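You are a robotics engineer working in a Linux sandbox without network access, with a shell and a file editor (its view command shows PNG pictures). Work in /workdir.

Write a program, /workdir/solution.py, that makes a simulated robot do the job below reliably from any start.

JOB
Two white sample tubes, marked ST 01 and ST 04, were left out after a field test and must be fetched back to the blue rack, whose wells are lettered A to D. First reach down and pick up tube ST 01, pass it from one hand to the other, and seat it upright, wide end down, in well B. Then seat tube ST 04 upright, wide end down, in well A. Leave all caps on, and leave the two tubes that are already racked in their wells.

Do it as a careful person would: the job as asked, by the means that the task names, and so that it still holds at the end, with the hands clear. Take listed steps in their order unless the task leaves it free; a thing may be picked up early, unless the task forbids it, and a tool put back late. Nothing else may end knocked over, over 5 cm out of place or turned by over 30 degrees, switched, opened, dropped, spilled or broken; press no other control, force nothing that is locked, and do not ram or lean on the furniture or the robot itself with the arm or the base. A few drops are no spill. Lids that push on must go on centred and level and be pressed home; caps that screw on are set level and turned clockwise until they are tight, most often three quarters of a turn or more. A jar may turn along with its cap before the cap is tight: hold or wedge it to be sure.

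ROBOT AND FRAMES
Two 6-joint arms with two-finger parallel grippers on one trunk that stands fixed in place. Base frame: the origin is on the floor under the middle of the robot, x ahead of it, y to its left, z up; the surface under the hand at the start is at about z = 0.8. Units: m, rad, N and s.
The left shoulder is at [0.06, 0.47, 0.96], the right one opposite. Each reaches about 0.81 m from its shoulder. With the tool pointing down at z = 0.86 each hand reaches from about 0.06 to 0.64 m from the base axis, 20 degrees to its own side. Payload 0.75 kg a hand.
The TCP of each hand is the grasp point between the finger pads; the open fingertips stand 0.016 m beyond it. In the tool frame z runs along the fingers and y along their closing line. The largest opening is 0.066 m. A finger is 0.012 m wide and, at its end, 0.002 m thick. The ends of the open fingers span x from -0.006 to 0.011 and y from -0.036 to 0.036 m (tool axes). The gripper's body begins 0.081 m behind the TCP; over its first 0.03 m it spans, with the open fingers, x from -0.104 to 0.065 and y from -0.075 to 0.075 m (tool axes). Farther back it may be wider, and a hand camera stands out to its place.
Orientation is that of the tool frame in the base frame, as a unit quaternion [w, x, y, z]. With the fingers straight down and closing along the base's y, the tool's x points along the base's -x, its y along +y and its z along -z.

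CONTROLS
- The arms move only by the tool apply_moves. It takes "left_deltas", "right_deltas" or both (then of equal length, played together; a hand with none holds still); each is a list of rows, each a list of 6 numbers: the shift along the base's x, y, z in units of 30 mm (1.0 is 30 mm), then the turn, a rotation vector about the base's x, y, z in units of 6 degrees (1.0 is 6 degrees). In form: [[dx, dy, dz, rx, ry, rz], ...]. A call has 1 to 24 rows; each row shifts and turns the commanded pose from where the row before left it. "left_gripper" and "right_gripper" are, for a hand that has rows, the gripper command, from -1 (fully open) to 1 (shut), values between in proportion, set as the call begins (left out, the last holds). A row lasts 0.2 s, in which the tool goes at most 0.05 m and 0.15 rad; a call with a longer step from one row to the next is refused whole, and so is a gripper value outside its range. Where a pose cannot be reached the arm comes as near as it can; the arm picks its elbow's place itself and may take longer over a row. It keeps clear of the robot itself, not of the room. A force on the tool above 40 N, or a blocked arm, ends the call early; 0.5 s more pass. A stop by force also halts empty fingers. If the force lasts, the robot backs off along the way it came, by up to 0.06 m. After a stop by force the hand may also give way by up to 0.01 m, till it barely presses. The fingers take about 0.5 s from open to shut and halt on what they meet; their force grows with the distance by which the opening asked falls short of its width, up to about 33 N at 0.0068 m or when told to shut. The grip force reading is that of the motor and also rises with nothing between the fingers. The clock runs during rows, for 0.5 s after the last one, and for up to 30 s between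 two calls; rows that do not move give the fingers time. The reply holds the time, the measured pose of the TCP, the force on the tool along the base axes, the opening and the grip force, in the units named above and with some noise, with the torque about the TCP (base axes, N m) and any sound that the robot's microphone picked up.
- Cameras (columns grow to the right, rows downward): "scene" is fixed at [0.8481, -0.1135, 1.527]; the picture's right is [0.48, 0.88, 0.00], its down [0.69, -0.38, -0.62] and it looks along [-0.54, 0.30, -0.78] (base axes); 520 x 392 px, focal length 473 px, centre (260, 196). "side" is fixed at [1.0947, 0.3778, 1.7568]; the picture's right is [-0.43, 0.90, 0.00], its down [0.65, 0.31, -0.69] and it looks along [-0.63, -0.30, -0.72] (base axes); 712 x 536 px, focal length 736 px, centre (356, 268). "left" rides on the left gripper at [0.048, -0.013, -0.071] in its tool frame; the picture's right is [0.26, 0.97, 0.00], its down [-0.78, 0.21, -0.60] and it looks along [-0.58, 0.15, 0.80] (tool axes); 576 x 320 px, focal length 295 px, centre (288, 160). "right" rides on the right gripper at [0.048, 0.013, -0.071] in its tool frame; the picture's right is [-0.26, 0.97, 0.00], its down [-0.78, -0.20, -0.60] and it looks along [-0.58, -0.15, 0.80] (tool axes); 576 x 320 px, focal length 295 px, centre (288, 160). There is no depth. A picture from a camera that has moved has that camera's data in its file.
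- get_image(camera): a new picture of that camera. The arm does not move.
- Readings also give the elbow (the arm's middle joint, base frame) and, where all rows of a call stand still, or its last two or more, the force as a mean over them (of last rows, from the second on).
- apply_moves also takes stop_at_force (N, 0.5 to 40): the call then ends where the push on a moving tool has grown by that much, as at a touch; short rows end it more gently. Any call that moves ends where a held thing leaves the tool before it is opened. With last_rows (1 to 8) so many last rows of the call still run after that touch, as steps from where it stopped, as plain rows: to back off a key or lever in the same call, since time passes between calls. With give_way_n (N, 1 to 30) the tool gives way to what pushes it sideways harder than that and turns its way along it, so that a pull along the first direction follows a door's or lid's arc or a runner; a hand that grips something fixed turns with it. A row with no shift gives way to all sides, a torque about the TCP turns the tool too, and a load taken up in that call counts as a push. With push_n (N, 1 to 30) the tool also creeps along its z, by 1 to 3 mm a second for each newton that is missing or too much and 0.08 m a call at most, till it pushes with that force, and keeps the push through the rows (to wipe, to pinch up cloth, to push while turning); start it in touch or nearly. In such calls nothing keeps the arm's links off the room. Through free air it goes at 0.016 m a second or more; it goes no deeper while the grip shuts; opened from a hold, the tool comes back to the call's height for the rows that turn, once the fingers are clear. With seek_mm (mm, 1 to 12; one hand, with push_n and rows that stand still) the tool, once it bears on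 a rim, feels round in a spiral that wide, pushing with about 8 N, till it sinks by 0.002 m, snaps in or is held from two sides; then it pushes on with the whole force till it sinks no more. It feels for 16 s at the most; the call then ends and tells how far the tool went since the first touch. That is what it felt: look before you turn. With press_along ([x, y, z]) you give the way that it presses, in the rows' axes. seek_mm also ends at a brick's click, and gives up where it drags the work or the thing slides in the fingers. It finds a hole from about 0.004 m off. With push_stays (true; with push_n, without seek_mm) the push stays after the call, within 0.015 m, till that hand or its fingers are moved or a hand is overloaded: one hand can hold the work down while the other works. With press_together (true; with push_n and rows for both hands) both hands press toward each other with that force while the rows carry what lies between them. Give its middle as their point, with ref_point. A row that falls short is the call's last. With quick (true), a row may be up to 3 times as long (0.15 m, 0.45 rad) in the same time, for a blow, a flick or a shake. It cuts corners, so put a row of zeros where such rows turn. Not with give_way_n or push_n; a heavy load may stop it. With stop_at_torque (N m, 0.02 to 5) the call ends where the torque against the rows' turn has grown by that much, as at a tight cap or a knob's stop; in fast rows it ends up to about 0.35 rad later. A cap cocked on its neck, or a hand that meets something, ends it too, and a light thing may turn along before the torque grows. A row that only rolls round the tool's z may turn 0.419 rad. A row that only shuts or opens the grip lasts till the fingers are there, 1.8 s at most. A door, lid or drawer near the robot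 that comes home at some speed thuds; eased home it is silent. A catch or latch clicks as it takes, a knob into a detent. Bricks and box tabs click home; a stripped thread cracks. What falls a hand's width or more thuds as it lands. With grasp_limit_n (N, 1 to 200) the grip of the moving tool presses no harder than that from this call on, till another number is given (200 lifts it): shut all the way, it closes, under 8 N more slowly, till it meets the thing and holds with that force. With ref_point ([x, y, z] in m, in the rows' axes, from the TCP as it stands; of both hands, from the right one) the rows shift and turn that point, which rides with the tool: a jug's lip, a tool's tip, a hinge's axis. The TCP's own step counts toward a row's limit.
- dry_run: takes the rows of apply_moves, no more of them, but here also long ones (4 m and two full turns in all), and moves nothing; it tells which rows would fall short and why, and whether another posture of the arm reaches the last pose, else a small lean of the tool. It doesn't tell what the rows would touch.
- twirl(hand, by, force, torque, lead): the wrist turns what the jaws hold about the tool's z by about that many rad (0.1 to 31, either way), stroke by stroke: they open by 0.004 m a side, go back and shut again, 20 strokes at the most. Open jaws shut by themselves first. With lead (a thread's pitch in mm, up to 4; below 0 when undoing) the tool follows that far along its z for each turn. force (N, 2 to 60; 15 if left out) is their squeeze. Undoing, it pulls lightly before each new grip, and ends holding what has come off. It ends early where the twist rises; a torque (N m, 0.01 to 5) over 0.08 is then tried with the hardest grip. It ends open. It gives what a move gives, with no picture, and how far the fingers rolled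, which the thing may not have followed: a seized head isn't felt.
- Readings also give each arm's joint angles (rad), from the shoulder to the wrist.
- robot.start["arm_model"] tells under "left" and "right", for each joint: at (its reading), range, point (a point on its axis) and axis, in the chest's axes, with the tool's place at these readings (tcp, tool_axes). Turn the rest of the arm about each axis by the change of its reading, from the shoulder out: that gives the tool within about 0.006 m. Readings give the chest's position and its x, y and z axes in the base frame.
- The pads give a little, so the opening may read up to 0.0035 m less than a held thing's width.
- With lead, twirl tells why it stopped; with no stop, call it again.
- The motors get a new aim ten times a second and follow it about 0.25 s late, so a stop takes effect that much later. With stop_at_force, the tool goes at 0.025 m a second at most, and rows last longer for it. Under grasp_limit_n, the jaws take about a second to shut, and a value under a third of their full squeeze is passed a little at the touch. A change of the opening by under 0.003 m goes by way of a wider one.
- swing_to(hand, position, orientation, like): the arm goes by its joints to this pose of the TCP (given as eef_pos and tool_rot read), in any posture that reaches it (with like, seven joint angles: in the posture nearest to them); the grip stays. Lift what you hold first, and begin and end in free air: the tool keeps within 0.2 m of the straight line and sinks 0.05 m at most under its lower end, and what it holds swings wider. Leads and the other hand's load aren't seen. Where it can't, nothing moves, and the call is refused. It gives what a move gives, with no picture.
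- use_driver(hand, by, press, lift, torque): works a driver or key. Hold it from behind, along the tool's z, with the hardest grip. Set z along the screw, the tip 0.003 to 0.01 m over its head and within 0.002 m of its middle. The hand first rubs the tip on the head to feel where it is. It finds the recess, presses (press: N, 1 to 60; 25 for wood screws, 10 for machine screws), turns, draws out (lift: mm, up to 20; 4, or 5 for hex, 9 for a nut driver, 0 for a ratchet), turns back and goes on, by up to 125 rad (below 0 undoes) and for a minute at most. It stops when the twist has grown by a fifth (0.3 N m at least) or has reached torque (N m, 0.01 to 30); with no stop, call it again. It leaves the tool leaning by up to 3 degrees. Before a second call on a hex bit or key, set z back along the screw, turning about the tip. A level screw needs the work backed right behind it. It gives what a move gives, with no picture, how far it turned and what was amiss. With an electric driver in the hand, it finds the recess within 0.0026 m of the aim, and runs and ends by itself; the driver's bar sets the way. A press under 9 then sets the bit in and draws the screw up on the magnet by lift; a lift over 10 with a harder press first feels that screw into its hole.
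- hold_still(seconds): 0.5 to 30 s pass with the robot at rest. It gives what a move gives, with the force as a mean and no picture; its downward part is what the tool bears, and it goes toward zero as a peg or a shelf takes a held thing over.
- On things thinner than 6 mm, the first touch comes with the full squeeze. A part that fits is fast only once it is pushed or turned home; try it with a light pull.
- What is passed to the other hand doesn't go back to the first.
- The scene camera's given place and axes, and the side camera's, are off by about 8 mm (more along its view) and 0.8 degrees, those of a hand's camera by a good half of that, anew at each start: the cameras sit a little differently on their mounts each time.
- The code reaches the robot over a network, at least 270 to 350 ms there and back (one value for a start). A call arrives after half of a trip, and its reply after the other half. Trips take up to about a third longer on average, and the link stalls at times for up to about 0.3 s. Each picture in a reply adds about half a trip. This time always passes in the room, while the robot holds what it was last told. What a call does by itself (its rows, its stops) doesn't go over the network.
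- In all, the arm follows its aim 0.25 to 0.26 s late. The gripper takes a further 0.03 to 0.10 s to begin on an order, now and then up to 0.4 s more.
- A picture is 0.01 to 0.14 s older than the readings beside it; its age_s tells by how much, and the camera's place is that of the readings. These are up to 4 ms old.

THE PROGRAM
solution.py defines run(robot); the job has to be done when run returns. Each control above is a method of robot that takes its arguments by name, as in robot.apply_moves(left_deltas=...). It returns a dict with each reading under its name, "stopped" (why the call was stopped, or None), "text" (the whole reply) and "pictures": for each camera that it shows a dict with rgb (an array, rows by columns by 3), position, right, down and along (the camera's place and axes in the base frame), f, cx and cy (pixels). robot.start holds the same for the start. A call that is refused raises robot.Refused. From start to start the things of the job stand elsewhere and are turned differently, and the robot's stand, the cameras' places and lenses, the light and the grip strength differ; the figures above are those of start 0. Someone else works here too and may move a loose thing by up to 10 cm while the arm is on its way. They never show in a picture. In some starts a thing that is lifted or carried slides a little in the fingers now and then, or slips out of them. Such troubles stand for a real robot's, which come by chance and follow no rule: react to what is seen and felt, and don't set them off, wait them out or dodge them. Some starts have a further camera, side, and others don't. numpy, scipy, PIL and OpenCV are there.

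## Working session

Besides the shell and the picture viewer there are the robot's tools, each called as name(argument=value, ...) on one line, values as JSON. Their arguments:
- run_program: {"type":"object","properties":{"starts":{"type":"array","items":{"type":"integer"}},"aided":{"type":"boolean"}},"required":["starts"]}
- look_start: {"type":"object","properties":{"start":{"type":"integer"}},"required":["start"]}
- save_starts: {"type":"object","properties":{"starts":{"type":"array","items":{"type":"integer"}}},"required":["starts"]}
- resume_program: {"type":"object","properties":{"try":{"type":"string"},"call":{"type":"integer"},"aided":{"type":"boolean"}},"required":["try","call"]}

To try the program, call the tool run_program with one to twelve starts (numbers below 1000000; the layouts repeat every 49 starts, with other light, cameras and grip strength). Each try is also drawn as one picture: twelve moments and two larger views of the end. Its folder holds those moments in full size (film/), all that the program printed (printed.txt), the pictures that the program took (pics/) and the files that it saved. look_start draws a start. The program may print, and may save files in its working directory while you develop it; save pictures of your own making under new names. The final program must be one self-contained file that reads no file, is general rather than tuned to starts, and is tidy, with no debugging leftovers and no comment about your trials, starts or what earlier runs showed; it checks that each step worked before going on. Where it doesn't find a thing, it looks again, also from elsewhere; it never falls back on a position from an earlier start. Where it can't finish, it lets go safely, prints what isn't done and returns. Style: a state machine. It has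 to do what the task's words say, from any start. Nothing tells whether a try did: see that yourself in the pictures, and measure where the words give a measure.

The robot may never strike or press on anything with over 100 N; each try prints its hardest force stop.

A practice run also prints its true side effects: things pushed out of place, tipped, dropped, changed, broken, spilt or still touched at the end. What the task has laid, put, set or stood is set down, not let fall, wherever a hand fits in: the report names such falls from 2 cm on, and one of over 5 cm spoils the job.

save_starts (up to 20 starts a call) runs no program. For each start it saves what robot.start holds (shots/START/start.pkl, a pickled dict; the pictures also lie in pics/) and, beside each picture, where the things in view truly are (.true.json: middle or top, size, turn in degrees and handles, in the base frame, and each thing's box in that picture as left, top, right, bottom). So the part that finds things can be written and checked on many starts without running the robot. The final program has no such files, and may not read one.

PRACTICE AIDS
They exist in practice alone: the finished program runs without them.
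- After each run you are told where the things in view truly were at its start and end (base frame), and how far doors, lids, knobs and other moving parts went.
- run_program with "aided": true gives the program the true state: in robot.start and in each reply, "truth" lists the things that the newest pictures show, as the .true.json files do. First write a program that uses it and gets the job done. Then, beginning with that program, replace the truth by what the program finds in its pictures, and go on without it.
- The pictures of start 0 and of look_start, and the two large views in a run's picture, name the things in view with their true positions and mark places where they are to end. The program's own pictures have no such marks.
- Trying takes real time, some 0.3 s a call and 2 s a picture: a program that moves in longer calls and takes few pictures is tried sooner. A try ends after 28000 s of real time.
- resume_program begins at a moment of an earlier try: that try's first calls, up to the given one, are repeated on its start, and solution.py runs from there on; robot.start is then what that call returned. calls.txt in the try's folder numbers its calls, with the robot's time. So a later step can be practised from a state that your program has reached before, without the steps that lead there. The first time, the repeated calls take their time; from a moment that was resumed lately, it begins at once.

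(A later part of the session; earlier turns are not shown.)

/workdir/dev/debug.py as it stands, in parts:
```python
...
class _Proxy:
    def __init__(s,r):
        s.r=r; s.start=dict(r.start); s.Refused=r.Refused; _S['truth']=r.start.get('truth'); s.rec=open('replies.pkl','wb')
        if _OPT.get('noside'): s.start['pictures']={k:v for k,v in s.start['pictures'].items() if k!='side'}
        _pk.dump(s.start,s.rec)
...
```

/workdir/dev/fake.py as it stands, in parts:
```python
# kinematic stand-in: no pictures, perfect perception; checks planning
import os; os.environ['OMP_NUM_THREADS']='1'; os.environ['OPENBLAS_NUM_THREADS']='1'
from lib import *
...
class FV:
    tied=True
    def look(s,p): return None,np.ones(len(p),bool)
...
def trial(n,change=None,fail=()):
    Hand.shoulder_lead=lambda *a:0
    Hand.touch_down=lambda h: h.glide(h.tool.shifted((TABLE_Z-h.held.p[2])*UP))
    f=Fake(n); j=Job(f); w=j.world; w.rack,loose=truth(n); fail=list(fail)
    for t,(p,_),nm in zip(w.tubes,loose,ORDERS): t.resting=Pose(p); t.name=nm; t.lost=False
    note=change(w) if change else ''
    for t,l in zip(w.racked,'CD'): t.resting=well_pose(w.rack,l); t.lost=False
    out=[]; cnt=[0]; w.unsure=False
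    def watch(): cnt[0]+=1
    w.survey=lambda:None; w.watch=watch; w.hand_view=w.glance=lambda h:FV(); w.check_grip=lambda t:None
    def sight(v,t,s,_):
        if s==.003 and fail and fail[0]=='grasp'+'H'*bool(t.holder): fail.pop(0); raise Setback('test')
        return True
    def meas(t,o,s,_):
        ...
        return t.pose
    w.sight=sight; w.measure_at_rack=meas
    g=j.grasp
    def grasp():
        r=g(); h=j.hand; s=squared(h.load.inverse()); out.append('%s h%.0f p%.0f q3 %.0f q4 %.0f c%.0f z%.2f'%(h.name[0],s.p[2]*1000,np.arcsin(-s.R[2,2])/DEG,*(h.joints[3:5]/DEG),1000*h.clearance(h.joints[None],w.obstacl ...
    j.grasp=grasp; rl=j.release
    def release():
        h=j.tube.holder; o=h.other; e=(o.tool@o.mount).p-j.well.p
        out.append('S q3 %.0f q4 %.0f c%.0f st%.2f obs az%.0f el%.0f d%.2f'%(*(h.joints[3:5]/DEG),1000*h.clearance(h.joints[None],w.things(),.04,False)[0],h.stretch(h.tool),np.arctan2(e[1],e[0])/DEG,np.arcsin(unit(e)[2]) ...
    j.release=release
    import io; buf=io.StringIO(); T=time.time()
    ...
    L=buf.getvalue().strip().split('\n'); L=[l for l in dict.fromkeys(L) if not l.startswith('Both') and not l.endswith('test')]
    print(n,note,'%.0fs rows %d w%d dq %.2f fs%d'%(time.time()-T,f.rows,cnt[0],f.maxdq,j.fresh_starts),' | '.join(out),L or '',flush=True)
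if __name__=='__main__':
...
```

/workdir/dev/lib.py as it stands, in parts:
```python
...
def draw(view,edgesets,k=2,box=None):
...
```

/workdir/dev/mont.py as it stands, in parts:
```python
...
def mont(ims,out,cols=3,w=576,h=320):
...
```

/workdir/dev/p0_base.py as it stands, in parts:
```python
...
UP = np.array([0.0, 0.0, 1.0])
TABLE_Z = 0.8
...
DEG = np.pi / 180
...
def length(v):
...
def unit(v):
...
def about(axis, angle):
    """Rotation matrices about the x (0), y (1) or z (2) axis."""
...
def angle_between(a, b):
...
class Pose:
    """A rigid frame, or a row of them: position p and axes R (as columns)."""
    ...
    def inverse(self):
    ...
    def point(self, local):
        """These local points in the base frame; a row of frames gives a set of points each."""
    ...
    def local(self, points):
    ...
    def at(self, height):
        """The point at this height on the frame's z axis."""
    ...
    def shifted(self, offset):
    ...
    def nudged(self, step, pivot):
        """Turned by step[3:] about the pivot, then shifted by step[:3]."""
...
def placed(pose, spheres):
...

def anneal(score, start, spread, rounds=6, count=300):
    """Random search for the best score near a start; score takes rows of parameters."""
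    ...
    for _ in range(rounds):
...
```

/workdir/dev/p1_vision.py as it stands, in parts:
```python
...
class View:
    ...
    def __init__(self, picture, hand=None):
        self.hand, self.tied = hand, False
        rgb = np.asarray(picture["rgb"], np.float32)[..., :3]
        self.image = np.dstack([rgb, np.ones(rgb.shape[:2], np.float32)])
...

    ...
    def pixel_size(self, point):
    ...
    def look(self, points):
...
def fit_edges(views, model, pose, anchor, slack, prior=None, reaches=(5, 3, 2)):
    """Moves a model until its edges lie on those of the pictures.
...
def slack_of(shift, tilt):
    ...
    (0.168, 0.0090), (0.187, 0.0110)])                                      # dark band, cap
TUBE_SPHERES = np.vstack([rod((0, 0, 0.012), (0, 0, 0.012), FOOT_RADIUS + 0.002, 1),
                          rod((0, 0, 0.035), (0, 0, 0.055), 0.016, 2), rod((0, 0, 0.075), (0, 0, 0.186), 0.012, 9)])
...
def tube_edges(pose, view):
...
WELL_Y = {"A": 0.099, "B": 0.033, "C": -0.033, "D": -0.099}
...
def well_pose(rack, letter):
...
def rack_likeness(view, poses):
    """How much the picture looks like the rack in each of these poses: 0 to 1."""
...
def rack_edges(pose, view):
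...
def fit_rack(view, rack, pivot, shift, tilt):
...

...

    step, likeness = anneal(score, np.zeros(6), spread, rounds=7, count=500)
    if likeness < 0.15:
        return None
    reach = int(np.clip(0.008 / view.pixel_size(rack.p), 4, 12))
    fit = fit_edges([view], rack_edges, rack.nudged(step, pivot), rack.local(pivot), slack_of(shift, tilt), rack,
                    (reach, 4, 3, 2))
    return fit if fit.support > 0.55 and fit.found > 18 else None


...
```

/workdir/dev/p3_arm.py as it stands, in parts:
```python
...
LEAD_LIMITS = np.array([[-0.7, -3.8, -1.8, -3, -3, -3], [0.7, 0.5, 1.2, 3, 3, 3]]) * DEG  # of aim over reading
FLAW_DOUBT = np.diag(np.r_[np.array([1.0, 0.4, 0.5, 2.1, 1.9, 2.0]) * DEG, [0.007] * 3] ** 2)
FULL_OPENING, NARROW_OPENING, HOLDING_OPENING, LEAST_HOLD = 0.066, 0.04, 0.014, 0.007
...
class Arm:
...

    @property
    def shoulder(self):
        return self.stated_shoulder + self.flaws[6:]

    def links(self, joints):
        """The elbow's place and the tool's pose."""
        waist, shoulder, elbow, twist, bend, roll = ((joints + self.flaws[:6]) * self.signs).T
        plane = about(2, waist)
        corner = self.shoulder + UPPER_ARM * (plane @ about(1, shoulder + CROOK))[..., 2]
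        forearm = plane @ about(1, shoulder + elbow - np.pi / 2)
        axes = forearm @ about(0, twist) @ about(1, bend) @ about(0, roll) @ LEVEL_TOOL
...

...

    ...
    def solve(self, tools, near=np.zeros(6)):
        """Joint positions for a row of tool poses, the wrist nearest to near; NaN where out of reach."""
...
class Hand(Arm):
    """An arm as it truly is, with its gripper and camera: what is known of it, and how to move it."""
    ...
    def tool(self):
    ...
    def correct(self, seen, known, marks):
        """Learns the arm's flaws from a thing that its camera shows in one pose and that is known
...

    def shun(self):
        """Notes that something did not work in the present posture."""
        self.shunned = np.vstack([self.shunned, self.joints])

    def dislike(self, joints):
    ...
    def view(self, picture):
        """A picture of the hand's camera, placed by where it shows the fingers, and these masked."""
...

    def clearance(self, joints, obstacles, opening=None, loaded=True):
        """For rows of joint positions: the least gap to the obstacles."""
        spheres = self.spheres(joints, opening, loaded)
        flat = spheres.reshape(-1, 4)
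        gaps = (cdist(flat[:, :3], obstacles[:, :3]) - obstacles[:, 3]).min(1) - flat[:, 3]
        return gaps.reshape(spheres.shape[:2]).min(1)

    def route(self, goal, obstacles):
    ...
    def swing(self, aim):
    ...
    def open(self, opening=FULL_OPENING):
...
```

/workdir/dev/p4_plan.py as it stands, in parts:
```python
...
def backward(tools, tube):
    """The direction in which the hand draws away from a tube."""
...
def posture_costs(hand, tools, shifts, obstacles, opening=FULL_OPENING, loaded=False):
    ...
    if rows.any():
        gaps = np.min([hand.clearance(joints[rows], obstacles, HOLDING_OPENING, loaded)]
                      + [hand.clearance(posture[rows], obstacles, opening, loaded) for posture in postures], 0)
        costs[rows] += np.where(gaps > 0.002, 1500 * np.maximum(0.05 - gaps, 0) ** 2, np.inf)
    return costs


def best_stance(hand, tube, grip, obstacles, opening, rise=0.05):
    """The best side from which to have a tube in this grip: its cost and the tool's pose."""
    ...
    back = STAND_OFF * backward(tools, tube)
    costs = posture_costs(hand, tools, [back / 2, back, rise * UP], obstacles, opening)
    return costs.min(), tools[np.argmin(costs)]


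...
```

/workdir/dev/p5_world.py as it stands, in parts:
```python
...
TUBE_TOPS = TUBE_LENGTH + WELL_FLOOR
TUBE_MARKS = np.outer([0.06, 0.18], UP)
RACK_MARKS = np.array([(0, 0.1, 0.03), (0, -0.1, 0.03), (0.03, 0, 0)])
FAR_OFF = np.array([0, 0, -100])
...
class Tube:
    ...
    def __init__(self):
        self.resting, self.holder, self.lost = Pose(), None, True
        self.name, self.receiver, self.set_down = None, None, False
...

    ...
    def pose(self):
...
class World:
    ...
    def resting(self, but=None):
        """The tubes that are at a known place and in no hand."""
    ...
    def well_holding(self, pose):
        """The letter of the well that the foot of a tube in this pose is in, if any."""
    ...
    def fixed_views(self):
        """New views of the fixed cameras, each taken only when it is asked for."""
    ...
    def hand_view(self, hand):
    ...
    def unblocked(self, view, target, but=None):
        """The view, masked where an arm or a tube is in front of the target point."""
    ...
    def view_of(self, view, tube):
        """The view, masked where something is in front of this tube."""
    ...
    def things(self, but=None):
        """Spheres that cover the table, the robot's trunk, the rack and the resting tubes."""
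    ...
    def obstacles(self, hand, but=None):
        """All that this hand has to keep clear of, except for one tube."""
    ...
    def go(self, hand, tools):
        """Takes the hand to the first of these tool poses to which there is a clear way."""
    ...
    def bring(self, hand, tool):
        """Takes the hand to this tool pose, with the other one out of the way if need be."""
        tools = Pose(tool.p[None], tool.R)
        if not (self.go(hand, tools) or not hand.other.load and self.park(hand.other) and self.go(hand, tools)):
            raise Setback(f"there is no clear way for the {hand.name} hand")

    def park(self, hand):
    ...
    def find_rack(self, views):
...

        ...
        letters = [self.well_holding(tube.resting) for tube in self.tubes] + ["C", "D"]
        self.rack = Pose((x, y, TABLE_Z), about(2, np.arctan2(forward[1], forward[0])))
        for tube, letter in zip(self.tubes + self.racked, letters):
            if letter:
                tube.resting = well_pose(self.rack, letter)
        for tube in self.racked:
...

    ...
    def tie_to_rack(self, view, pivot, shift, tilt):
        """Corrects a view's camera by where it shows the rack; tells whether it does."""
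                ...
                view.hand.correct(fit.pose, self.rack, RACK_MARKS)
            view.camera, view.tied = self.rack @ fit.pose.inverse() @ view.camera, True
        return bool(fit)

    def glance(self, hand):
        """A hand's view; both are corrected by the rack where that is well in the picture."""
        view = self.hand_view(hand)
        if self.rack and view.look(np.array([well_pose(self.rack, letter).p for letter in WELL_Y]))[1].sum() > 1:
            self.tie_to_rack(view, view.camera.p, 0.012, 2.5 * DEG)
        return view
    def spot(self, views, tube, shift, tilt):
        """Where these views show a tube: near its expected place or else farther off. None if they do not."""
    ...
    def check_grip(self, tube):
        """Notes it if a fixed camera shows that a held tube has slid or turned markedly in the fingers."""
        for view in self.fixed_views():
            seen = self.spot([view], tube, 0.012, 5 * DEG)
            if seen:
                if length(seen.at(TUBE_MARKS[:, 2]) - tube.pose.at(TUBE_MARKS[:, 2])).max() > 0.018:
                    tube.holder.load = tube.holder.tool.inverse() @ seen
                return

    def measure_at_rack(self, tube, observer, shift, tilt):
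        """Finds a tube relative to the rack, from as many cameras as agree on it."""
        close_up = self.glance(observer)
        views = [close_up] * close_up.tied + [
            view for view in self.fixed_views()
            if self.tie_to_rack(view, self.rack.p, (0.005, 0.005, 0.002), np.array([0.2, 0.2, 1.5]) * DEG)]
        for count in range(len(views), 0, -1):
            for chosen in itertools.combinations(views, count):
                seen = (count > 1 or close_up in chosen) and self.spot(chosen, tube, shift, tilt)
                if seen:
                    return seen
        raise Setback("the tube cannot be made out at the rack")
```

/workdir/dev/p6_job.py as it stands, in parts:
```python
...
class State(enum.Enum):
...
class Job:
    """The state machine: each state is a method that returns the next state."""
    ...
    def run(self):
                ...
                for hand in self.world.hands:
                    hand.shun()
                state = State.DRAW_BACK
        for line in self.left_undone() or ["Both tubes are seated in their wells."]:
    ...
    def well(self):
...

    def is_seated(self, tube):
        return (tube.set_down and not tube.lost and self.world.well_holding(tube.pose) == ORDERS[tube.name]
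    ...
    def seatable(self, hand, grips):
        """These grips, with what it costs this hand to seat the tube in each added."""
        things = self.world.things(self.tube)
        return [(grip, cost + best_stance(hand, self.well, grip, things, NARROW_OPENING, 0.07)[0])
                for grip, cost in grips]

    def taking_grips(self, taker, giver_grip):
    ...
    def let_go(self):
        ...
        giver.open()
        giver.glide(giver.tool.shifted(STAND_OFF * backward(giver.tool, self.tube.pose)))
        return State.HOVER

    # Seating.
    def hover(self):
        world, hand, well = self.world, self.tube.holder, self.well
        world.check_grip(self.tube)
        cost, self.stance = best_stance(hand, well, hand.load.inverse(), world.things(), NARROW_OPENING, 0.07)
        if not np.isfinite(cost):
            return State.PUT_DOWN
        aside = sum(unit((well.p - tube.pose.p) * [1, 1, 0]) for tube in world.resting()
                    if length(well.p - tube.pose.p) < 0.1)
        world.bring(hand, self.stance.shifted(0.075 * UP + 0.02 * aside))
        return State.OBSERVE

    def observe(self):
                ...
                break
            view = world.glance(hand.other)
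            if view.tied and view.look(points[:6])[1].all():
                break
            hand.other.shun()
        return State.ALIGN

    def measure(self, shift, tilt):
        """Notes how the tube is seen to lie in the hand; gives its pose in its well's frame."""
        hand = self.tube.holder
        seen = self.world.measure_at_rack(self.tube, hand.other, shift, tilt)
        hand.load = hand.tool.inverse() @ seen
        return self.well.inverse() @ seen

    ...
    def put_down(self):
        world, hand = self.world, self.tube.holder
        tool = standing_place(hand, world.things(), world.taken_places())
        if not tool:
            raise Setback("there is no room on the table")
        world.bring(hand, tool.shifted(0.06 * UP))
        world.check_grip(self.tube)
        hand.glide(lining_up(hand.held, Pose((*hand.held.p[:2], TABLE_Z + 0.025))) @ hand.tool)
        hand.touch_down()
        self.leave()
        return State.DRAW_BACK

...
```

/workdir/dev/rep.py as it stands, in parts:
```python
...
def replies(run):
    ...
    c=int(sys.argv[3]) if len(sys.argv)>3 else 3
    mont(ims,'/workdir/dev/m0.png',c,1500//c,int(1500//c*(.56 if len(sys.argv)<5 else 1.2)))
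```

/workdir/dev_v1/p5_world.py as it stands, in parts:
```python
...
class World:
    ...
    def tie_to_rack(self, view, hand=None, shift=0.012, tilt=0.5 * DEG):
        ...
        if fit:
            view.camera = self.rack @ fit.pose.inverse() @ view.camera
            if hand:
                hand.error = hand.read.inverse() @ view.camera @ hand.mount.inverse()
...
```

View /workdir/runs/011_start16/film.png

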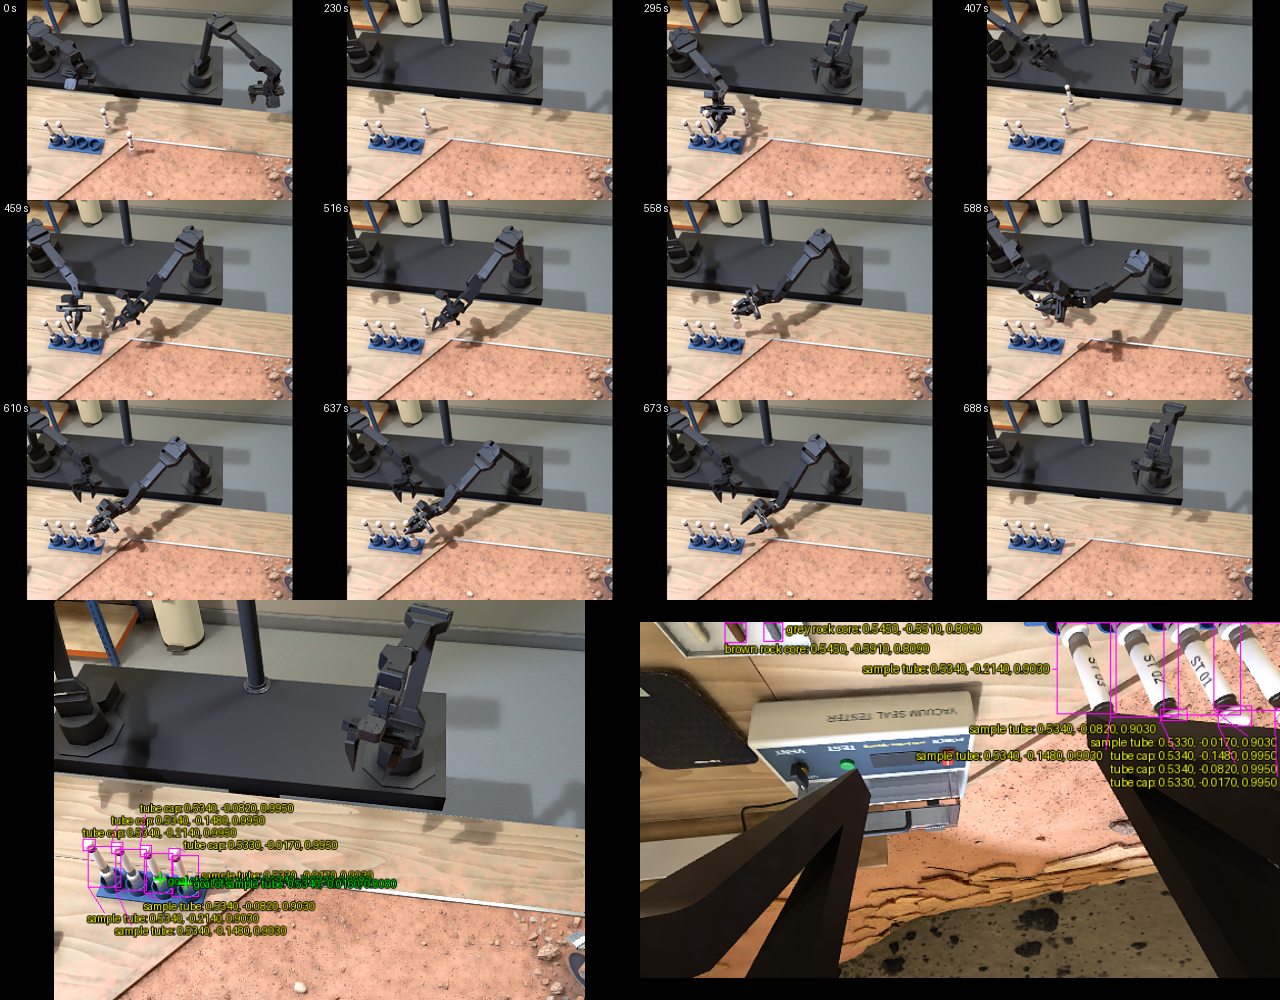

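```bash
cd /workdir/dev; cat > t22.py <<'EOF'
from rep import *
run='/workdir/runs/'+sys.argv[1]; R=replies(run); ims=[]
for n in eval(sys.argv[2]):
    name,kw,r=R[n]; p=r['pictures'][kw['camera']]; ims.append((np.asarray(p['rgb'])[...,:3].astype(np.uint8),f"{n} {kw['camera']}"))
c=int(sys.argv[3]) if len(sys.argv)>3 else 3
mont(ims,'/workdir/dev/m0.png',c,1500//c,int(1500//c*.6))
EOF
python t22.py 011_start16 "[16,113,123,211,222,224]"; sed -n 640,668p ../runs/011_start16/log.txt | cut -c1-200
```

```text
 553.1 #355   glided left lead [0.1, -2.6, -0.8, 0.4, 0.1, -0.4] miss [2.2, -1.3, 4.0] [-0.3, -0.3, 0.1]
 553.1 #356   truth new [([0.435, 0.031, 0.942], 1)]
 553.1 #356   track 86 F ('like 0.66 29/38', [8.8, 5.2, -8.0], [-0.9, -0.4, -0.0])
 553.1 #356   grip left h 131.3 off [3.5, -0.4] pitch 7.4 roll -0.2 0.0141
 553.1 #356 == HOVER left ST 04
 553.1 #357   track 87 F ('like 0.58 34/38', [9.4, 5.5, -6.6], [-0.9, -0.3, -0.0])
 553.1 #357   grip left h 131.3 off [3.5, -0.4] pitch 7.4 roll -0.2 0.0141
 553.1 #357   route left 3 cpu 0.1 q [30.7, 45.0, 62.3, -87.1, -48.0, 67.8] p [0.559 0.017 1.014]
 557.8 #359   arrived left miss [2.6, -0.6, 8.2] dq [-0.3, -0.0, -0.7, -0.5, -0.7, 0.5]
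 557.8 #360   truth new [([0.461, 0.005, 0.987], 8)]
 560.6 #361   arrived left miss [1.9, -0.2, 7.6] dq [-0.1, -0.2, -0.6, 0.3, -0.5, 0.0]
 560.6 #362   truth new [([0.48, 0.003, 1.012], 8)]
 563.4 #363   arrived left miss [2.6, -1.0, 8.1] dq [-0.1, 0.0, -1.2, -0.2, -0.5, 0.7]
 563.4 #364   truth new [([0.501, 0.031, 1.005], 2)]
 566.1 #365   arrived left miss [1.3, 0.1, 9.5] dq [-0.1, -0.4, -0.6, 0.6, -0.3, -0.1]
 566.1 #365 == OBSERVE left ST 04
 566.1 #365   route right 2 cpu 0.0 q [46.4, 17.8, 89.8, 12.8, 34.9, -11.4] p [ 0.444 -0.035  0.979]
 570.6 #366   arrived right miss [2.9, 2.3, 5.9] dq [-0.2, -0.0, -0.6, 0.6, -0.3, -0.4]
 570.6 #367   truth new [([0.551, 0.012, 0.972], 2)]
 573.1 #368   arrived right miss [3.1, 2.6, 4.9] dq [-0.1, -0.1, -0.6, 0.5, -0.3, -0.5]
 573.1 #369   rack right (26, 36, [-17.4, -12.6, -8.3])
 573.1 #369   error right [29.1, 26.2, 1.9] [-2.6, 1.7, -3.7] misfit [-7.8, 1.0, 4.1]
 573.1 #369 == ALIGN left ST 04
 573.1 #371   rack F (76, 94, [0.2, -0.1, 0.2])
 573.1 #372   rack F None
 573.1 #372 !! SETBACK the tube cannot be made out at the rack
 573.1 #372 == DRAW_BACK left ST 04
 578.8 #373   glided right lead [-0.1, -2.4, -1.0, 0.6, 0.3, -0.4] miss [1.2, 0.3, 1.7] [-0.0, 0.3, 0.0]
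 585.5 #375   glided left lead [0.1, -1.0, 0.0, 0.8, 0.0, -0.5] miss [-1.1, 1.6, 1.7] [-0.2, -0.1, -0.7]
```

View /workdir/dev/m0.png

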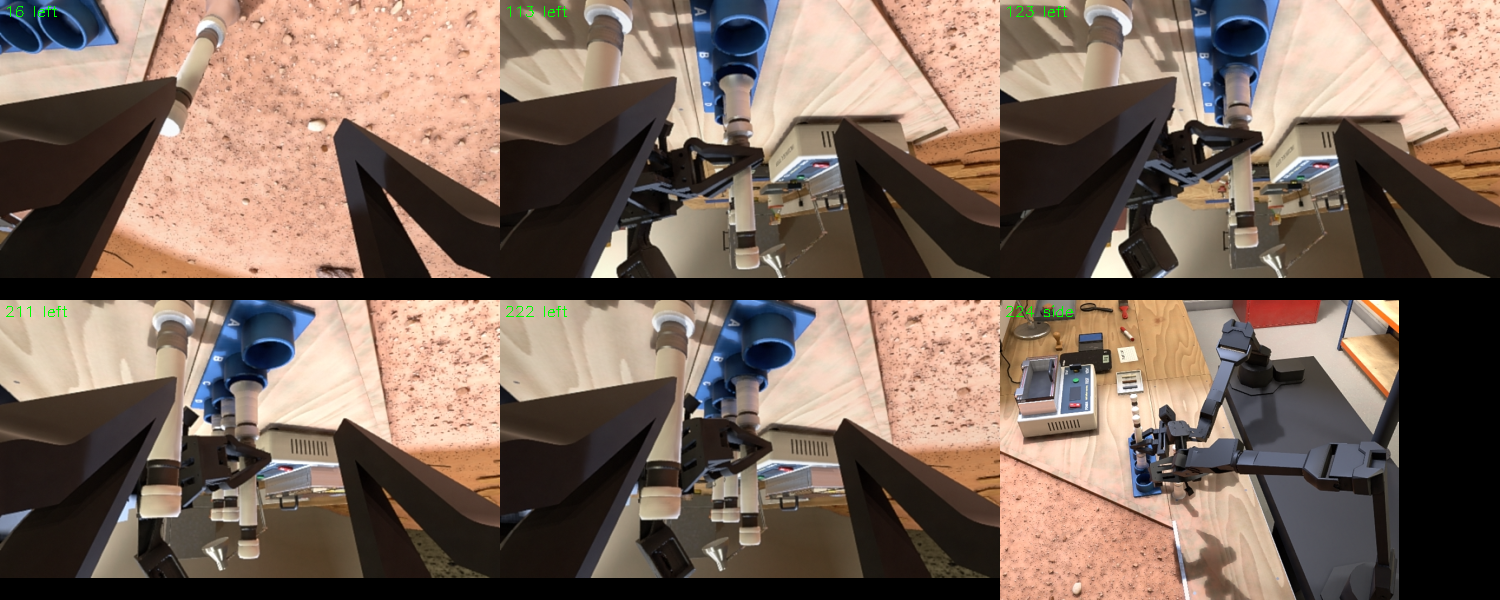

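```bash
cd /workdir/dev; cat > replay.py <<'EOF'
# feeds recorded replies to the present code; stops at call N
import os; os.environ['OMP_NUM_THREADS']='1'
from rep import *
class Stop(BaseException): pass
class Replay:
    class Refused(Exception): pass
    def __init__(s,run,stop): s.R=replies('/workdir/runs/'+run); s.start=s.R[0]; s.n=0; s.stop=stop
    def __getattr__(s,name):
        def call(**kw):
            if s.n>=s.stop: raise Stop
            s.n+=1; nm,k,r=s.R[s.n]
            assert nm==name and k.get('camera')==kw.get('camera'),(s.n,nm,name,k.get('camera'),kw.get('camera'))
            return r
        return call
def upto(run,n):
    r=Replay(run,n); j=Job(r)
    try: j.run()
    except Stop: pass
    return j,r
EOF
cat > t23.py <<'EOF'
from replay import *
j,r=upto('011_start16',122); w=j.world; h=w.hands[0]
v=h.view(r.R[123][2]['pictures']['left']); u=w.unblocked(v,w.rack.p)
print(rack_likeness(u,Pose(w.rack.p[None],w.rack.R)))
f=fit_edges([u],rack_edges,w.rack,w.rack.local(v.camera.p),slack_of(.012,2.5*DEG),w.rack,(8,4,3,2)); print(f.found,f.in_sight)
t=w.view_of(v,j.tube)
mont([(draw(u,[rack_edges(w.rack,u)]),'a'),(draw(t,[tube_edges(j.tube.pose,t)]),'b')],'m0.png',2,800,450)
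EOF
python t23.py
```

```text
[0.5196788]
50 60
```

View /workdir/dev/m0.png

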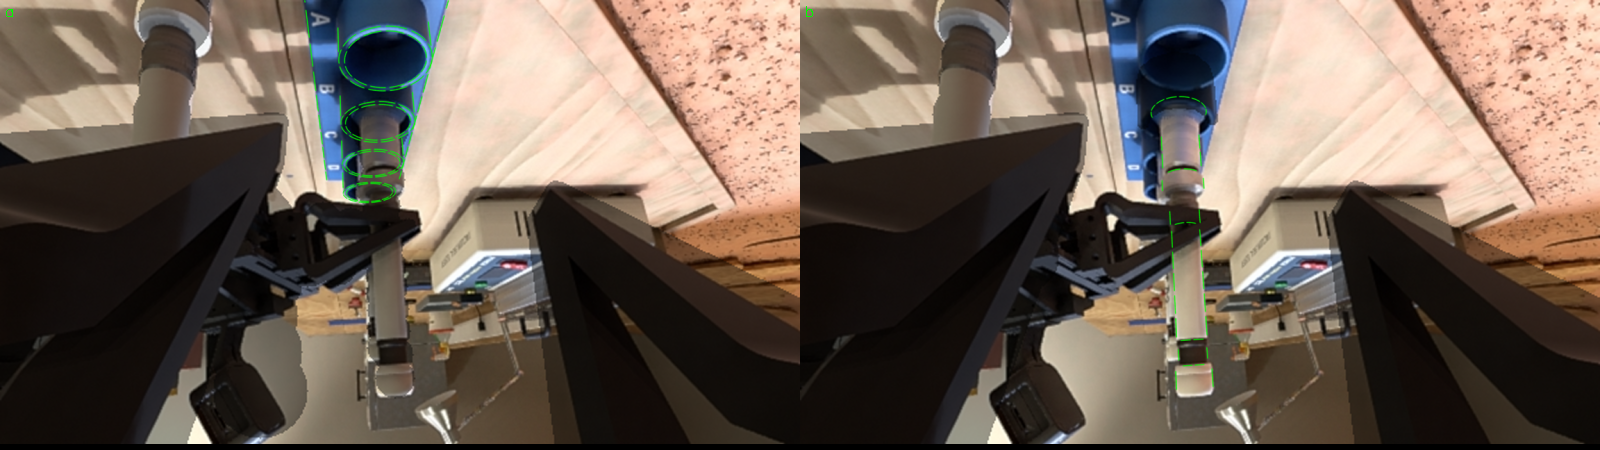

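```bash
cd /workdir/dev; python - <<'EOF'
import re
def sub(f,a,b,n=1):
    s=open(f).read(); assert s.count(a)>=1,(f,a); 
    if n==1: assert s.count(a)==1,(f,a,s.count(a))
    open(f,'w').write(s.replace(a,b))
sub('p1_vision.py','''    step, likeness = anneal(score, np.zeros(6), spread, rounds=7, count=500)
    if likeness < 0.15:
        return None
    reach = int(np.clip(0.008 / view.pixel_size(rack.p), 4, 12))
    fit = fit_edges([view], rack_edges, rack.nudged(step, pivot), rack.local(pivot), slack_of(shift, tilt), rack,
                    (reach, 4, 3, 2))
    return fit if fit.support > 0.55 and fit.found > 18 else None
''','''    reach, fits = int(np.clip(0.008 / view.pixel_size(rack.p), 4, 12)), []
    for rounds in (0, 7, 7):
        step = anneal(score, np.zeros(6), spread, rounds, 400)[0] if rounds else np.zeros(6)
        fit = fit_edges([view], rack_edges, rack.nudged(step, pivot), rack.local(pivot), slack_of(shift, tilt), rack,
                        (reach, 4, 3, 2))
        if fit.support > 0.55 and fit.found > 18 and rack_likeness(view, fit.pose[None]) > 0.15:
            fits.append(fit)
            if fit.support > 0.8:
                break
    return max(fits, key=lambda fit: fit.found * fit.support, default=None)
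''')
sub('p3_arm.py','''    def shun(self):
        """Notes that something did not work in the present posture."""
        self.shunned = np.vstack([self.shunned, self.joints])
''','''    def note_load(self, seen):
        """Learns from where the held tube is seen: how it has slid or turned in the fingers, if
        that is marked, and for the rest the arm's flaws."""
        in_tool = self.tool.inverse() @ seen
        axis = unit(in_tool.axis * [1, 0, 1])
        before, now = self.load.inverse().p[2], in_tool.inverse().p[2]
        if abs(now - before) > 0.015 or angle_between(axis, self.load.axis) > 7 * DEG:
            self.load = Pose(self.load.at(before) - now * axis, swing(self.load.axis, axis) @ self.load.R)
        self.correct(self.held, seen, TUBE_MARKS)

    def shun(self, joints):
        """Notes that something did not work in these joint positions."""
        self.shunned = np.vstack([self.shunned, np.nan_to_num(joints)])
''')
sub('p3_arm.py','''    def clearance(self, joints, obstacles, opening=None, loaded=True):
        """For rows of joint positions: the least gap to the obstacles."""
        spheres = self.spheres(joints, opening, loaded)
        flat = spheres.reshape(-1, 4)
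        gaps = (cdist(flat[:, :3], obstacles[:, :3]) - obstacles[:, 3]).min(1) - flat[:, 3]
        return gaps.reshape(spheres.shape[:2]).min(1)
''','''    def gaps(self, joints, obstacles, opening=None, loaded=True):
        """For rows of joint positions: the gap to each of the obstacles."""
        spheres = self.spheres(joints, opening, loaded)
        gaps = cdist(spheres.reshape(-1, 4)[:, :3], obstacles[:, :3]).reshape(*spheres.shape[:2], -1)
        return (gaps - spheres[..., 3:]).min(1) - obstacles[:, 3]

    def clearance(self, joints, obstacles):
        return self.gaps(joints, obstacles).min(1)
''')
sub('p3_arm.py','''[0.007] * 3] ** 2)''','''0.009, 0.009, 0.006] ** 2)''')
sub('p4_plan.py','''        gaps = np.min([hand.clearance(joints[rows], obstacles, HOLDING_OPENING, loaded)]
                      + [hand.clearance(posture[rows], obstacles, opening, loaded) for posture in postures], 0)
        costs[rows] += np.where(gaps > 0.002, 1500 * np.maximum(0.05 - gaps, 0) ** 2, np.inf)
''','''        gaps = np.min([hand.gaps(joints[rows], obstacles, HOLDING_OPENING, loaded)]
                      + [hand.gaps(posture[rows], obstacles, opening, loaded) for posture in postures], 0)
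        nearness = np.maximum(0.055 - gaps, 0) ** 2
        costs[rows] += np.where(gaps.min(1) > 0.002, 800 * nearness.max(1) + 150 * nearness.sum(1), np.inf)
''')
sub('p4_plan.py','''def best_stance(hand, tube, grip, obstacles, opening, rise=0.05):''','''def best_stance(hand, tube, grip, obstacles, opening, rise=0.05 * UP):''')
sub('p4_plan.py','''[back / 2, back, rise * UP]''','''[back / 2, back, rise]''')
sub('p5_world.py','''TUBE_MARKS = np.outer([0.06, 0.18], UP)
''','')
sub('p1_vision.py','''TUBE_SPHERES = np''','''TUBE_MARKS = np.outer([0.06, 0.18], UP)
TUBE_SPHERES = np''')
sub('p5_world.py','''= Pose(), None, True''','''= Pose(FAR_OFF), None, True''')
sub('p5_world.py','''self.go(hand, tools)):
            raise Setback''','''self.go(hand, tools)):
            hand.shun(hand.solve(tools))
            raise Setback''')
sub('p5_world.py','''        self.rack = Pose((x, y, TABLE_Z), about(2, np.arctan2(forward[1], forward[0])))
''','''        rack = Pose((x, y, TABLE_Z), about(2, np.arctan2(forward[1], forward[0])))
        if not self.rack or length(rack.point(RACK_MARKS) - self.rack.point(RACK_MARKS)).max() > 0.006:
            self.rack = rack
''')
sub('p5_world.py','''        if self.rack and view.look(np.array([well_pose(self.rack, letter).p for letter in WELL_Y]))[1].sum() > 1:
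''','''        if self.rack and view.look(np.array([well_pose(self.rack, letter).p for letter in WELL_Y]))[1].all():
''')
sub('p5_world.py','''        """Notes it if a fixed camera shows that a held tube has slid or turned markedly in the fingers."""
        for view in self.fixed_views():
            seen = self.spot([view], tube, 0.012, 5 * DEG)
            if seen:
                if length(seen.at(TUBE_MARKS[:, 2]) - tube.pose.at(TUBE_MARKS[:, 2])).max() > 0.018:
                    tube.holder.load = tube.holder.tool.inverse() @ seen
                return
''','''        """Notes where the fixed cameras show a held tube."""
        views = list(self.fixed_views())
        for chosen in subsets(views):
            seen = self.spot(chosen, tube, 0.01, 4 * DEG)
            if seen:
                tube.holder.note_load(seen)
                return
''')
sub('p5_world.py','''        close_up = self.glance(observer)
        views = [close_up] * close_up.tied + [
            view for view in self.fixed_views()
            if self.tie_to_rack(view, self.rack.p, (0.005, 0.005, 0.002), np.array([0.2, 0.2, 1.5]) * DEG)]
        for count in range(len(views), 0, -1):
            for chosen in itertools.combinations(views, count):
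                seen = (count > 1 or close_up in chosen) and self.spot(chosen, tube, shift, tilt)
                if seen:
                    return seen
''','''        close_up = self.hand_view(observer)
        views = [close_up] * self.tie_to_rack(close_up, close_up.camera.p, 0.004, 0.7 * DEG) + [
            view for view in self.fixed_views()
            if self.tie_to_rack(view, self.rack.p, (0.005, 0.005, 0.002), np.array([0.2, 0.2, 1.5]) * DEG)]
        for chosen in subsets(views):
            seen = (len(chosen) > 1 or close_up in chosen) and self.spot(chosen, tube, shift, tilt)
            if seen:
                return seen
''')
sub('p0_base.py','''def anneal(''','''def subsets(items):
    """All choices from these items, the fullest first."""
    return [chosen for count in range(len(items), 0, -1) for chosen in itertools.combinations(items, count)]


def anneal(''')
sub('p5_world.py','''            view.camera, view.tied = self.rack @ fit.pose.inverse() @ view.camera, True
''','''            view.camera = self.rack @ fit.pose.inverse() @ view.camera
''')
sub('p1_vision.py','''        self.hand, self.tied = hand, False
''','''        self.hand = hand
''')
sub('p6_job.py','''                    hand.shun()
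''','''                    hand.shun(hand.joints)
''')
sub('p6_job.py','''            view = world.glance(hand.other)
            if view.tied and view.look(points[:6])[1].all():
                break
            hand.other.shun()
''','''            view = world.hand_view(hand.other)
            if world.tie_to_rack(view, view.camera.p, 0.012, 2.5 * DEG) and view.look(points[:6])[1].all():
                break
            hand.other.shun(hand.other.joints)
''')
sub('p6_job.py','''        hand = self.tube.holder
        seen = self.world.measure_at_rack(self.tube, hand.other, shift, tilt)
        hand.load = hand.tool.inverse() @ seen
''','''        hand = self.tube.holder
        seen = self.world.measure_at_rack(self.tube, hand.other, shift, tilt)
        hand.note_load(seen)
''')
sub('p6_job.py','''Notes how the tube is seen to lie in the hand; gives''','''Notes where the held tube is seen; gives''')
sub('p6_job.py','''        things = self.world.things(self.tube)
        return [(grip, cost + best_stance(hand, self.well, grip, things, NARROW_OPENING, 0.07)[0])
                for grip, cost in grips]
''','''        return [(grip, cost + self.seating_stance(hand, grip)[0]) for grip, cost in grips]
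''')
sub('p6_job.py','''    def is_seated(''','''    @property
    def over_well(self):
        """Where the tube first hovers, from its well: above it, and aside from its neighbours."""
        offsets = [(self.well.p - tube.pose.p) * [1, 1, 0] for tube in self.world.resting(self.tube)]
        return 0.075 * UP + 0.012 * sum(unit(offset) for offset in offsets if length(offset) < 0.1)

    def seating_stance(self, hand, grip):
        return best_stance(hand, self.well, grip, self.world.things(self.tube), NARROW_OPENING, self.over_well)

    def is_seated(''')
sub('p6_job.py','''        world, hand, well = self.world, self.tube.holder, self.well
        world.check_grip(self.tube)
        cost, self.stance = best_stance(hand, well, hand.load.inverse(), world.things(), NARROW_OPENING, 0.07)
        if not np.isfinite(cost):
            return State.PUT_DOWN
        aside = sum(unit((well.p - tube.pose.p) * [1, 1, 0]) for tube in world.resting()
                    if length(well.p - tube.pose.p) < 0.1)
        world.bring(hand, self.stance.shifted(0.075 * UP + 0.02 * aside))
''','''        world, hand = self.world, self.tube.holder
        cost, self.stance = self.seating_stance(hand, hand.load.inverse())
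        if not np.isfinite(cost):
            return State.PUT_DOWN
        back = backward(self.stance, self.well)
        if world.go(hand, self.stance.shifted(np.outer([0.21, 0.21, 0.15], UP) + np.outer([0.03, 0.08, 0.05], back))):
            world.check_grip(self.tube)
            self.stance = self.seating_stance(hand, hand.load.inverse())[1]
        world.bring(hand, self.stance.shifted(self.over_well))
''')
sub('p6_job.py','''self.tube.pose)))
        return State.HOVER''','''self.tube.pose)))
        self.world.check_grip(self.tube)
        return State.HOVER''')
# fake: nearest pass to a loose tube that is not the target
sub('fake.py',"h.clearance(h.joints[None],w.obstacles(h,j.tube),None,False)[0]","h.gaps(h.joints[None],w.obstacles(h,j.tube),None,False).min()")
sub('fake.py',"h.clearance(h.joints[None],w.things(),.04,False)[0]","h.gaps(h.joints[None],w.things(),.04,False).min()")
sub('fake.py',"    w.sight=sight;","""    w.tie_to_rack=lambda *a:True; near=[9,9]; up=Hand.update; ap=f.apply_moves
    def ap2(**kw):
        q0=dict(f.q); r=ap(**kw)
        for h in w.hands:
            if h.name+'_deltas' in kw:
                for t in w.resting(j.tube):
                    k=int(bool(w.well_holding(t.pose))); near[k]=min(near[k],h.clearance(np.linspace(q0[h.name],f.q[h.name],6),placed(t.pose,TUBE_SPHERES)).min())
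        return r
    f.apply_moves=ap2
    w.sight=sight;""")
sub('fake.py',"fs%d'%(","fs%d near %.0f %.0f'%(")
sub('fake.py',"j.fresh_starts)","j.fresh_starts,near[0]*1000,near[1]*1000)")
EOF
(python fake.py 'range(0,49,2)' > f0.txt 2>&1 &) ; python fake.py 'range(1,49,2)' > f1.txt 2>&1; sleep 5; cat f0.txt f1.txt | sort -n | cut -c1-200
```

```text
                                          ~~~~~^^
                                          ~~~~~^^
                                ~~~~~^^^
                                ~~~~~^^^
                               ^^^^^^^^^^^
                               ^^^^^^^^^^^
    for n in eval(sys.argv[1]): trial(n)
    for n in eval(sys.argv[1]): trial(n)
    if world.tie_to_rack(view, view.camera.p, 0.012, 2.5 * DEG) and view.look(points[:6])[1].all():
    if world.tie_to_rack(view, view.camera.p, 0.012, 2.5 * DEG) and view.look(points[:6])[1].all():
    state = getattr(self, state.name.lower())()
    state = getattr(self, state.name.lower())()
    with contextlib.redirect_stdout(buf): j.run()
    with contextlib.redirect_stdout(buf): j.run()
  File "/workdir/dev/fake.py", line 62, in trial
  File "/workdir/dev/fake.py", line 62, in trial
  File "/workdir/dev/fake.py", line 66, in <module>
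  File "/workdir/dev/fake.py", line 66, in <module>
  File "/workdir/dev/p6_job.py", line 249, in observe
  File "/workdir/dev/p6_job.py", line 249, in observe
  File "/workdir/dev/p6_job.py", line 51, in run
  File "/workdir/dev/p6_job.py", line 51, in run
AttributeError: 'FV' object has no attribute 'camera'
AttributeError: 'FV' object has no attribute 'camera'
Traceback (most recent call last):
Traceback (most recent call last):
```

```bash
cd /workdir/dev; sed -i 's/    tied=True/    camera=Pose()/' fake.py
(python fake.py 'range(0,49,2)' > f0.txt 2>&1 &) ; python fake.py 'range(1,49,2)' > f1.txt 2>&1; sleep 8; cat f0.txt f1.txt | sort -n | sed 's/ q3 [-0-9]* q4 [-0-9]*//g; s/ obs az[-0-9]* el[-0-9]* d[.0-9]*//g' | cut -c1-200
```

```text
0  7s rows 695 w27 dq 0.11 fs0 near 39 21 l h157 p22 c121 z0.96 | r h84 p15 c33 z0.94 | S c23 st0.50 | l h127 p22 c98 z0.93 | S c38 st0.55 
1  8s rows 626 w28 dq 0.10 fs0 near 48 21 l h157 p22 c98 z0.96 | r h84 p22 c28 z1.01 | S c23 st0.51 | l h126 p29 c111 z0.93 | S c37 st0.55 
2  6s rows 649 w28 dq 0.11 fs0 near 43 21 l h157 p15 c67 z0.96 | r h84 p22 c28 z0.96 | S c22 st0.50 | l h127 p22 c96 z0.93 | S c38 st0.55 
3  8s rows 642 w28 dq 0.11 fs0 near 46 21 l h157 p22 c123 z0.96 | r h84 p22 c28 z1.05 | S c23 st0.53 | l h126 p36 c111 z0.93 | S c35 st0.55 
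4  6s rows 633 w22 dq 0.11 fs0 near 71 21 l h157 p22 c99 z0.96 | r h84 p22 c28 z0.97 | S c24 st0.54 | l h126 p29 c111 z0.93 | S c37 st0.55 
5  6s rows 695 w27 dq 0.09 fs0 near 56 21 l h157 p15 c68 z0.96 | r h84 p15 c34 z0.94 | S c23 st0.55 | l h127 p15 c85 z0.93 | S c33 st0.56 
6  5s rows 707 w30 dq 0.10 fs0 near 41 19 l h157 p22 c128 z0.96 | r h84 p15 c33 z0.94 | S c19 st0.50 | l h128 p8 c73 z0.93 | S c34 st0.56 
7  7s rows 714 w31 dq 0.11 fs0 near 38 21 l h157 p15 c98 z0.96 | r h84 p15 c34 z0.97 | S c22 st0.49 | l h127 p22 c98 z0.93 | S c38 st0.55 
8  7s rows 639 w29 dq 0.10 fs0 near 54 21 l h157 p15 c63 z0.96 | r h84 p22 c28 z0.96 | S c24 st0.54 | l h126 p29 c111 z0.93 | S c37 st0.55 
9  7s rows 691 w35 dq 0.11 fs0 near 49 21 l h157 p15 c54 z0.96 | r h84 p22 c27 z0.95 | S c24 st0.54 | l h126 p29 c111 z0.93 | S c37 st0.55 
10  7s rows 645 w26 dq 0.10 fs0 near 58 21 l h157 p22 c120 z0.96 | r h84 p22 c28 z1.05 | S c24 st0.52 | l h126 p29 c111 z0.93 | S c27 st0.55 
11  7s rows 716 w26 dq 0.11 fs0 near 51 21 l h157 p22 c128 z0.96 | r h84 p22 c28 z1.03 | S c24 st0.52 | l h128 p8 c73 z0.93 | S c36 st0.56 
12  7s rows 638 w28 dq 0.10 fs0 near 52 21 l h157 p22 c79 z0.96 | r h84 p22 c28 z0.94 | S c24 st0.54 | l h127 p22 c98 z0.93 | S c38 st0.55 
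13  6s rows 678 w34 dq 0.11 fs0 near 32 16 l h157 p15 c115 z0.96 | r h84 p22 c29 z1.14 | S c16 st0.47 | l h127 p22 c98 z0.93 | S c38 st0.55 
14  6s rows 766 w31 dq 0.11 fs0 near 32 19 l h157 p15 c115 z0.96 | r h84 p15 c34 z0.94 | S c19 st0.47 | l h127 p22 c98 z0.93 | S c38 st0.55 
15  6s rows 643 w25 dq 0.11 fs0 near 36 21 l h157 p15 c115 z0.96 | r h84 p15 c34 z0.98 | S c23 st0.50 | l h126 p29 c111 z0.93 | S c37 st0.55 
16  7s rows 699 w31 dq 0.11 fs0 near 28 15 l h157 p22 c106 z0.96 | r h84 p15 c34 z0.94 | S c15 st0.45 | l h127 p22 c95 z0.93 | S c38 st0.55 
17  7s rows 734 w35 dq 0.11 fs0 near 38 19 l h157 p22 c101 z0.96 | r h84 p15 c33 z1.03 | S c19 st0.47 | l h127 p22 c98 z0.93 | S c38 st0.55 
18  7s rows 661 w32 dq 0.09 fs0 near 60 21 l h157 p22 c98 z0.96 | r h84 p15 c33 z0.96 | S c23 st0.55 | l h126 p36 c111 z0.93 | S c40 st0.54 
19  7s rows 725 w29 dq 0.11 fs0 near 49 21 l h157 p22 c84 z0.96 | r h83 p29 c23 z0.94 | S c25 st0.54 | l h128 p8 c73 z0.93 | S c36 st0.56 
20  7s rows 781 w33 dq 0.10 fs0 near 40 21 l h157 p22 c57 z0.96 | r h84 p15 c33 z0.94 | S c22 st0.49 | l h127 p22 c98 z0.93 | S c38 st0.55 
21  7s rows 687 w26 dq 0.09 fs0 near 46 21 l h157 p22 c54 z0.96 | r h84 p15 c33 z0.96 | S c23 st0.55 | l h126 p29 c111 z0.93 | S c40 st0.54 
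22  7s rows 713 w34 dq 0.09 fs0 near 51 21 l h158 p8 c51 z0.96 | r h84 p22 c26 z0.94 | S c24 st0.54 | l h127 p22 c98 z0.93 | S c38 st0.55 
23  6s rows 650 w25 dq 0.11 fs0 near 74 21 l h156 p29 c85 z0.96 | r h84 p15 c32 z0.94 | S c23 st0.55 | l h126 p36 c111 z0.93 | S c40 st0.54 
24  6s rows 707 w27 dq 0.11 fs0 near 48 21 l h156 p29 c141 z0.96 | r h84 p15 c32 z1.00 | S c21 st0.52 | l h126 p29 c111 z0.93 | S c40 st0.54 
25  5s rows 719 w33 dq 0.10 fs0 near 43 21 l h157 p22 c50 z0.96 | r h84 p15 c33 z0.96 | S c23 st0.55 | l h128 p8 c73 z0.93 | S c34 st0.56 
26  6s rows 674 w32 dq 0.11 fs0 near 45 21 l h157 p22 c128 z0.96 | r h84 p22 c28 z0.97 | S c23 st0.53 | l h126 p29 c111 z0.93 | S c37 st0.55 
27  7s rows 663 w23 dq 0.11 fs0 near 68 21 l h157 p22 c128 z0.96 | r h84 p15 c33 z1.02 | S c23 st0.55 | l h126 p36 c111 z0.93 | S c40 st0.54 
28  5s rows 669 w30 dq 0.11 fs0 near 50 21 l h157 p15 c89 z0.96 | r h84 p15 c34 z0.96 | S c21 st0.55 | l h126 p29 c111 z0.93 | S c34 st0.55 
29  5s rows 688 w37 dq 0.11 fs0 near 58 21 l h157 p22 c63 z0.96 | r h84 p22 c28 z0.95 | S c24 st0.55 | l h128 p8 c73 z0.93 | S c25 st0.56 
30  6s rows 758 w40 dq 0.11 fs0 near 41 21 l h157 p15 c89 z0.96 | r h84 p15 c34 z0.97 | S c23 st0.53 | l h127 p15 c85 z0.93 | S c33 st0.56 
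31  6s rows 646 w30 dq 0.10 fs0 near 65 21 l h156 p29 c126 z0.96 | r h84 p22 c27 z0.96 | S c24 st0.54 | l h126 p29 c111 z0.93 | S c37 st0.55 
32  7s rows 798 w24 dq 0.09 fs0 near 45 21 l h157 p22 c128 z0.96 | r h84 p15 c33 z0.93 | S c23 st0.50 | l h127 p22 c98 z0.93 | S c38 st0.55 
33  6s rows 694 w36 dq 0.10 fs0 near 57 21 l h157 p22 c115 z0.96 | r h84 p15 c33 z0.94 | S c21 st0.55 | l h127 p22 c98 z0.93 | S c35 st0.55 
34  5s rows 679 w33 dq 0.11 fs0 near 53 21 l h157 p22 c128 z0.96 | r h84 p15 c34 z0.95 | S c23 st0.55 | l h127 p15 c85 z0.93 | S c33 st0.56 
35  6s rows 617 w27 dq 0.11 fs0 near 46 21 l h157 p22 c82 z0.96 | r h84 p22 c28 z1.02 | S c23 st0.51 | l h126 p29 c111 z0.93 | S c37 st0.55 
36  6s rows 634 w25 dq 0.10 fs0 near 63 21 l h157 p22 c126 z0.96 | r h84 p22 c28 z0.96 | S c24 st0.54 | l h126 p29 c111 z0.93 | S c37 st0.55 
37  5s rows 760 w37 dq 0.09 fs0 near 37 21 l h157 p15 c115 z0.96 | r h84 p15 c34 z0.96 | S c21 st0.51 | l h128 p8 c73 z0.93 | S c34 st0.56 
38  5s rows 666 w23 dq 0.10 fs0 near 51 21 l h157 p22 c92 z0.96 | r h84 p15 c33 z0.94 | S c21 st0.55 | l h126 p29 c111 z0.93 | S c34 st0.55 
39  5s rows 677 w26 dq 0.09 fs0 near 51 21 l h157 p22 c124 z0.96 | r h84 p22 c27 z0.99 | S c24 st0.54 | l h126 p29 c111 z0.93 | S c37 st0.55 
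40  4s rows 653 w32 dq 0.11 fs0 near 54 21 l h157 p22 c119 z0.96 | r h84 p15 c34 z0.95 | S c23 st0.55 | l h127 p15 c85 z0.93 | S c33 st0.56 
41  6s rows 765 w38 dq 0.10 fs0 near 34 17 l h157 p22 c119 z0.96 | r h84 p15 c33 z0.95 | S c17 st0.50 | l h127 p22 c98 z0.93 | S c40 st0.55 
42  5s rows 660 w30 dq 0.10 fs0 near 44 21 l h157 p22 c91 z0.96 | r h84 p15 c33 z0.96 | S c21 st0.55 | l h127 p22 c98 z0.93 | S c35 st0.55 
43  6s rows 737 w33 dq 0.11 fs0 near 31 19 l h157 p22 c128 z0.96 | r h84 p15 c33 z1.00 | S c19 st0.47 | l h127 p22 c98 z0.93 | S c38 st0.55 
44  5s rows 681 w22 dq 0.12 fs0 near 64 21 l h156 p29 c135 z0.96 | r h84 p15 c32 z0.96 | S c23 st0.55 | l h126 p36 c111 z0.93 | S c40 st0.54 
45  6s rows 691 w30 dq 0.10 fs0 near 63 21 l h157 p22 c113 z0.96 | r h84 p15 c33 z0.95 | S c23 st0.55 | l h127 p22 c98 z0.93 | S c40 st0.55 
46  6s rows 732 w35 dq 0.10 fs0 near 50 21 l h157 p22 c110 z0.96 | r h84 p15 c33 z0.95 | S c23 st0.55 | l h128 p8 c73 z0.93 | S c34 st0.56 
47  6s rows 665 w22 dq 0.10 fs0 near 60 21 l h157 p22 c93 z0.96 | r h84 p15 c34 z1.01 | S c23 st0.55 | l h128 p8 c73 z0.93 | S c34 st0.56 
48  5s rows 590 w34 dq 0.11 fs0 near 59 21 l h157 p22 c128 z0.96 | r h84 p22 c28 z1.01 | S c24 st0.54 | l h127 p22 c98 z0.93 | S c38 st0.55 
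```

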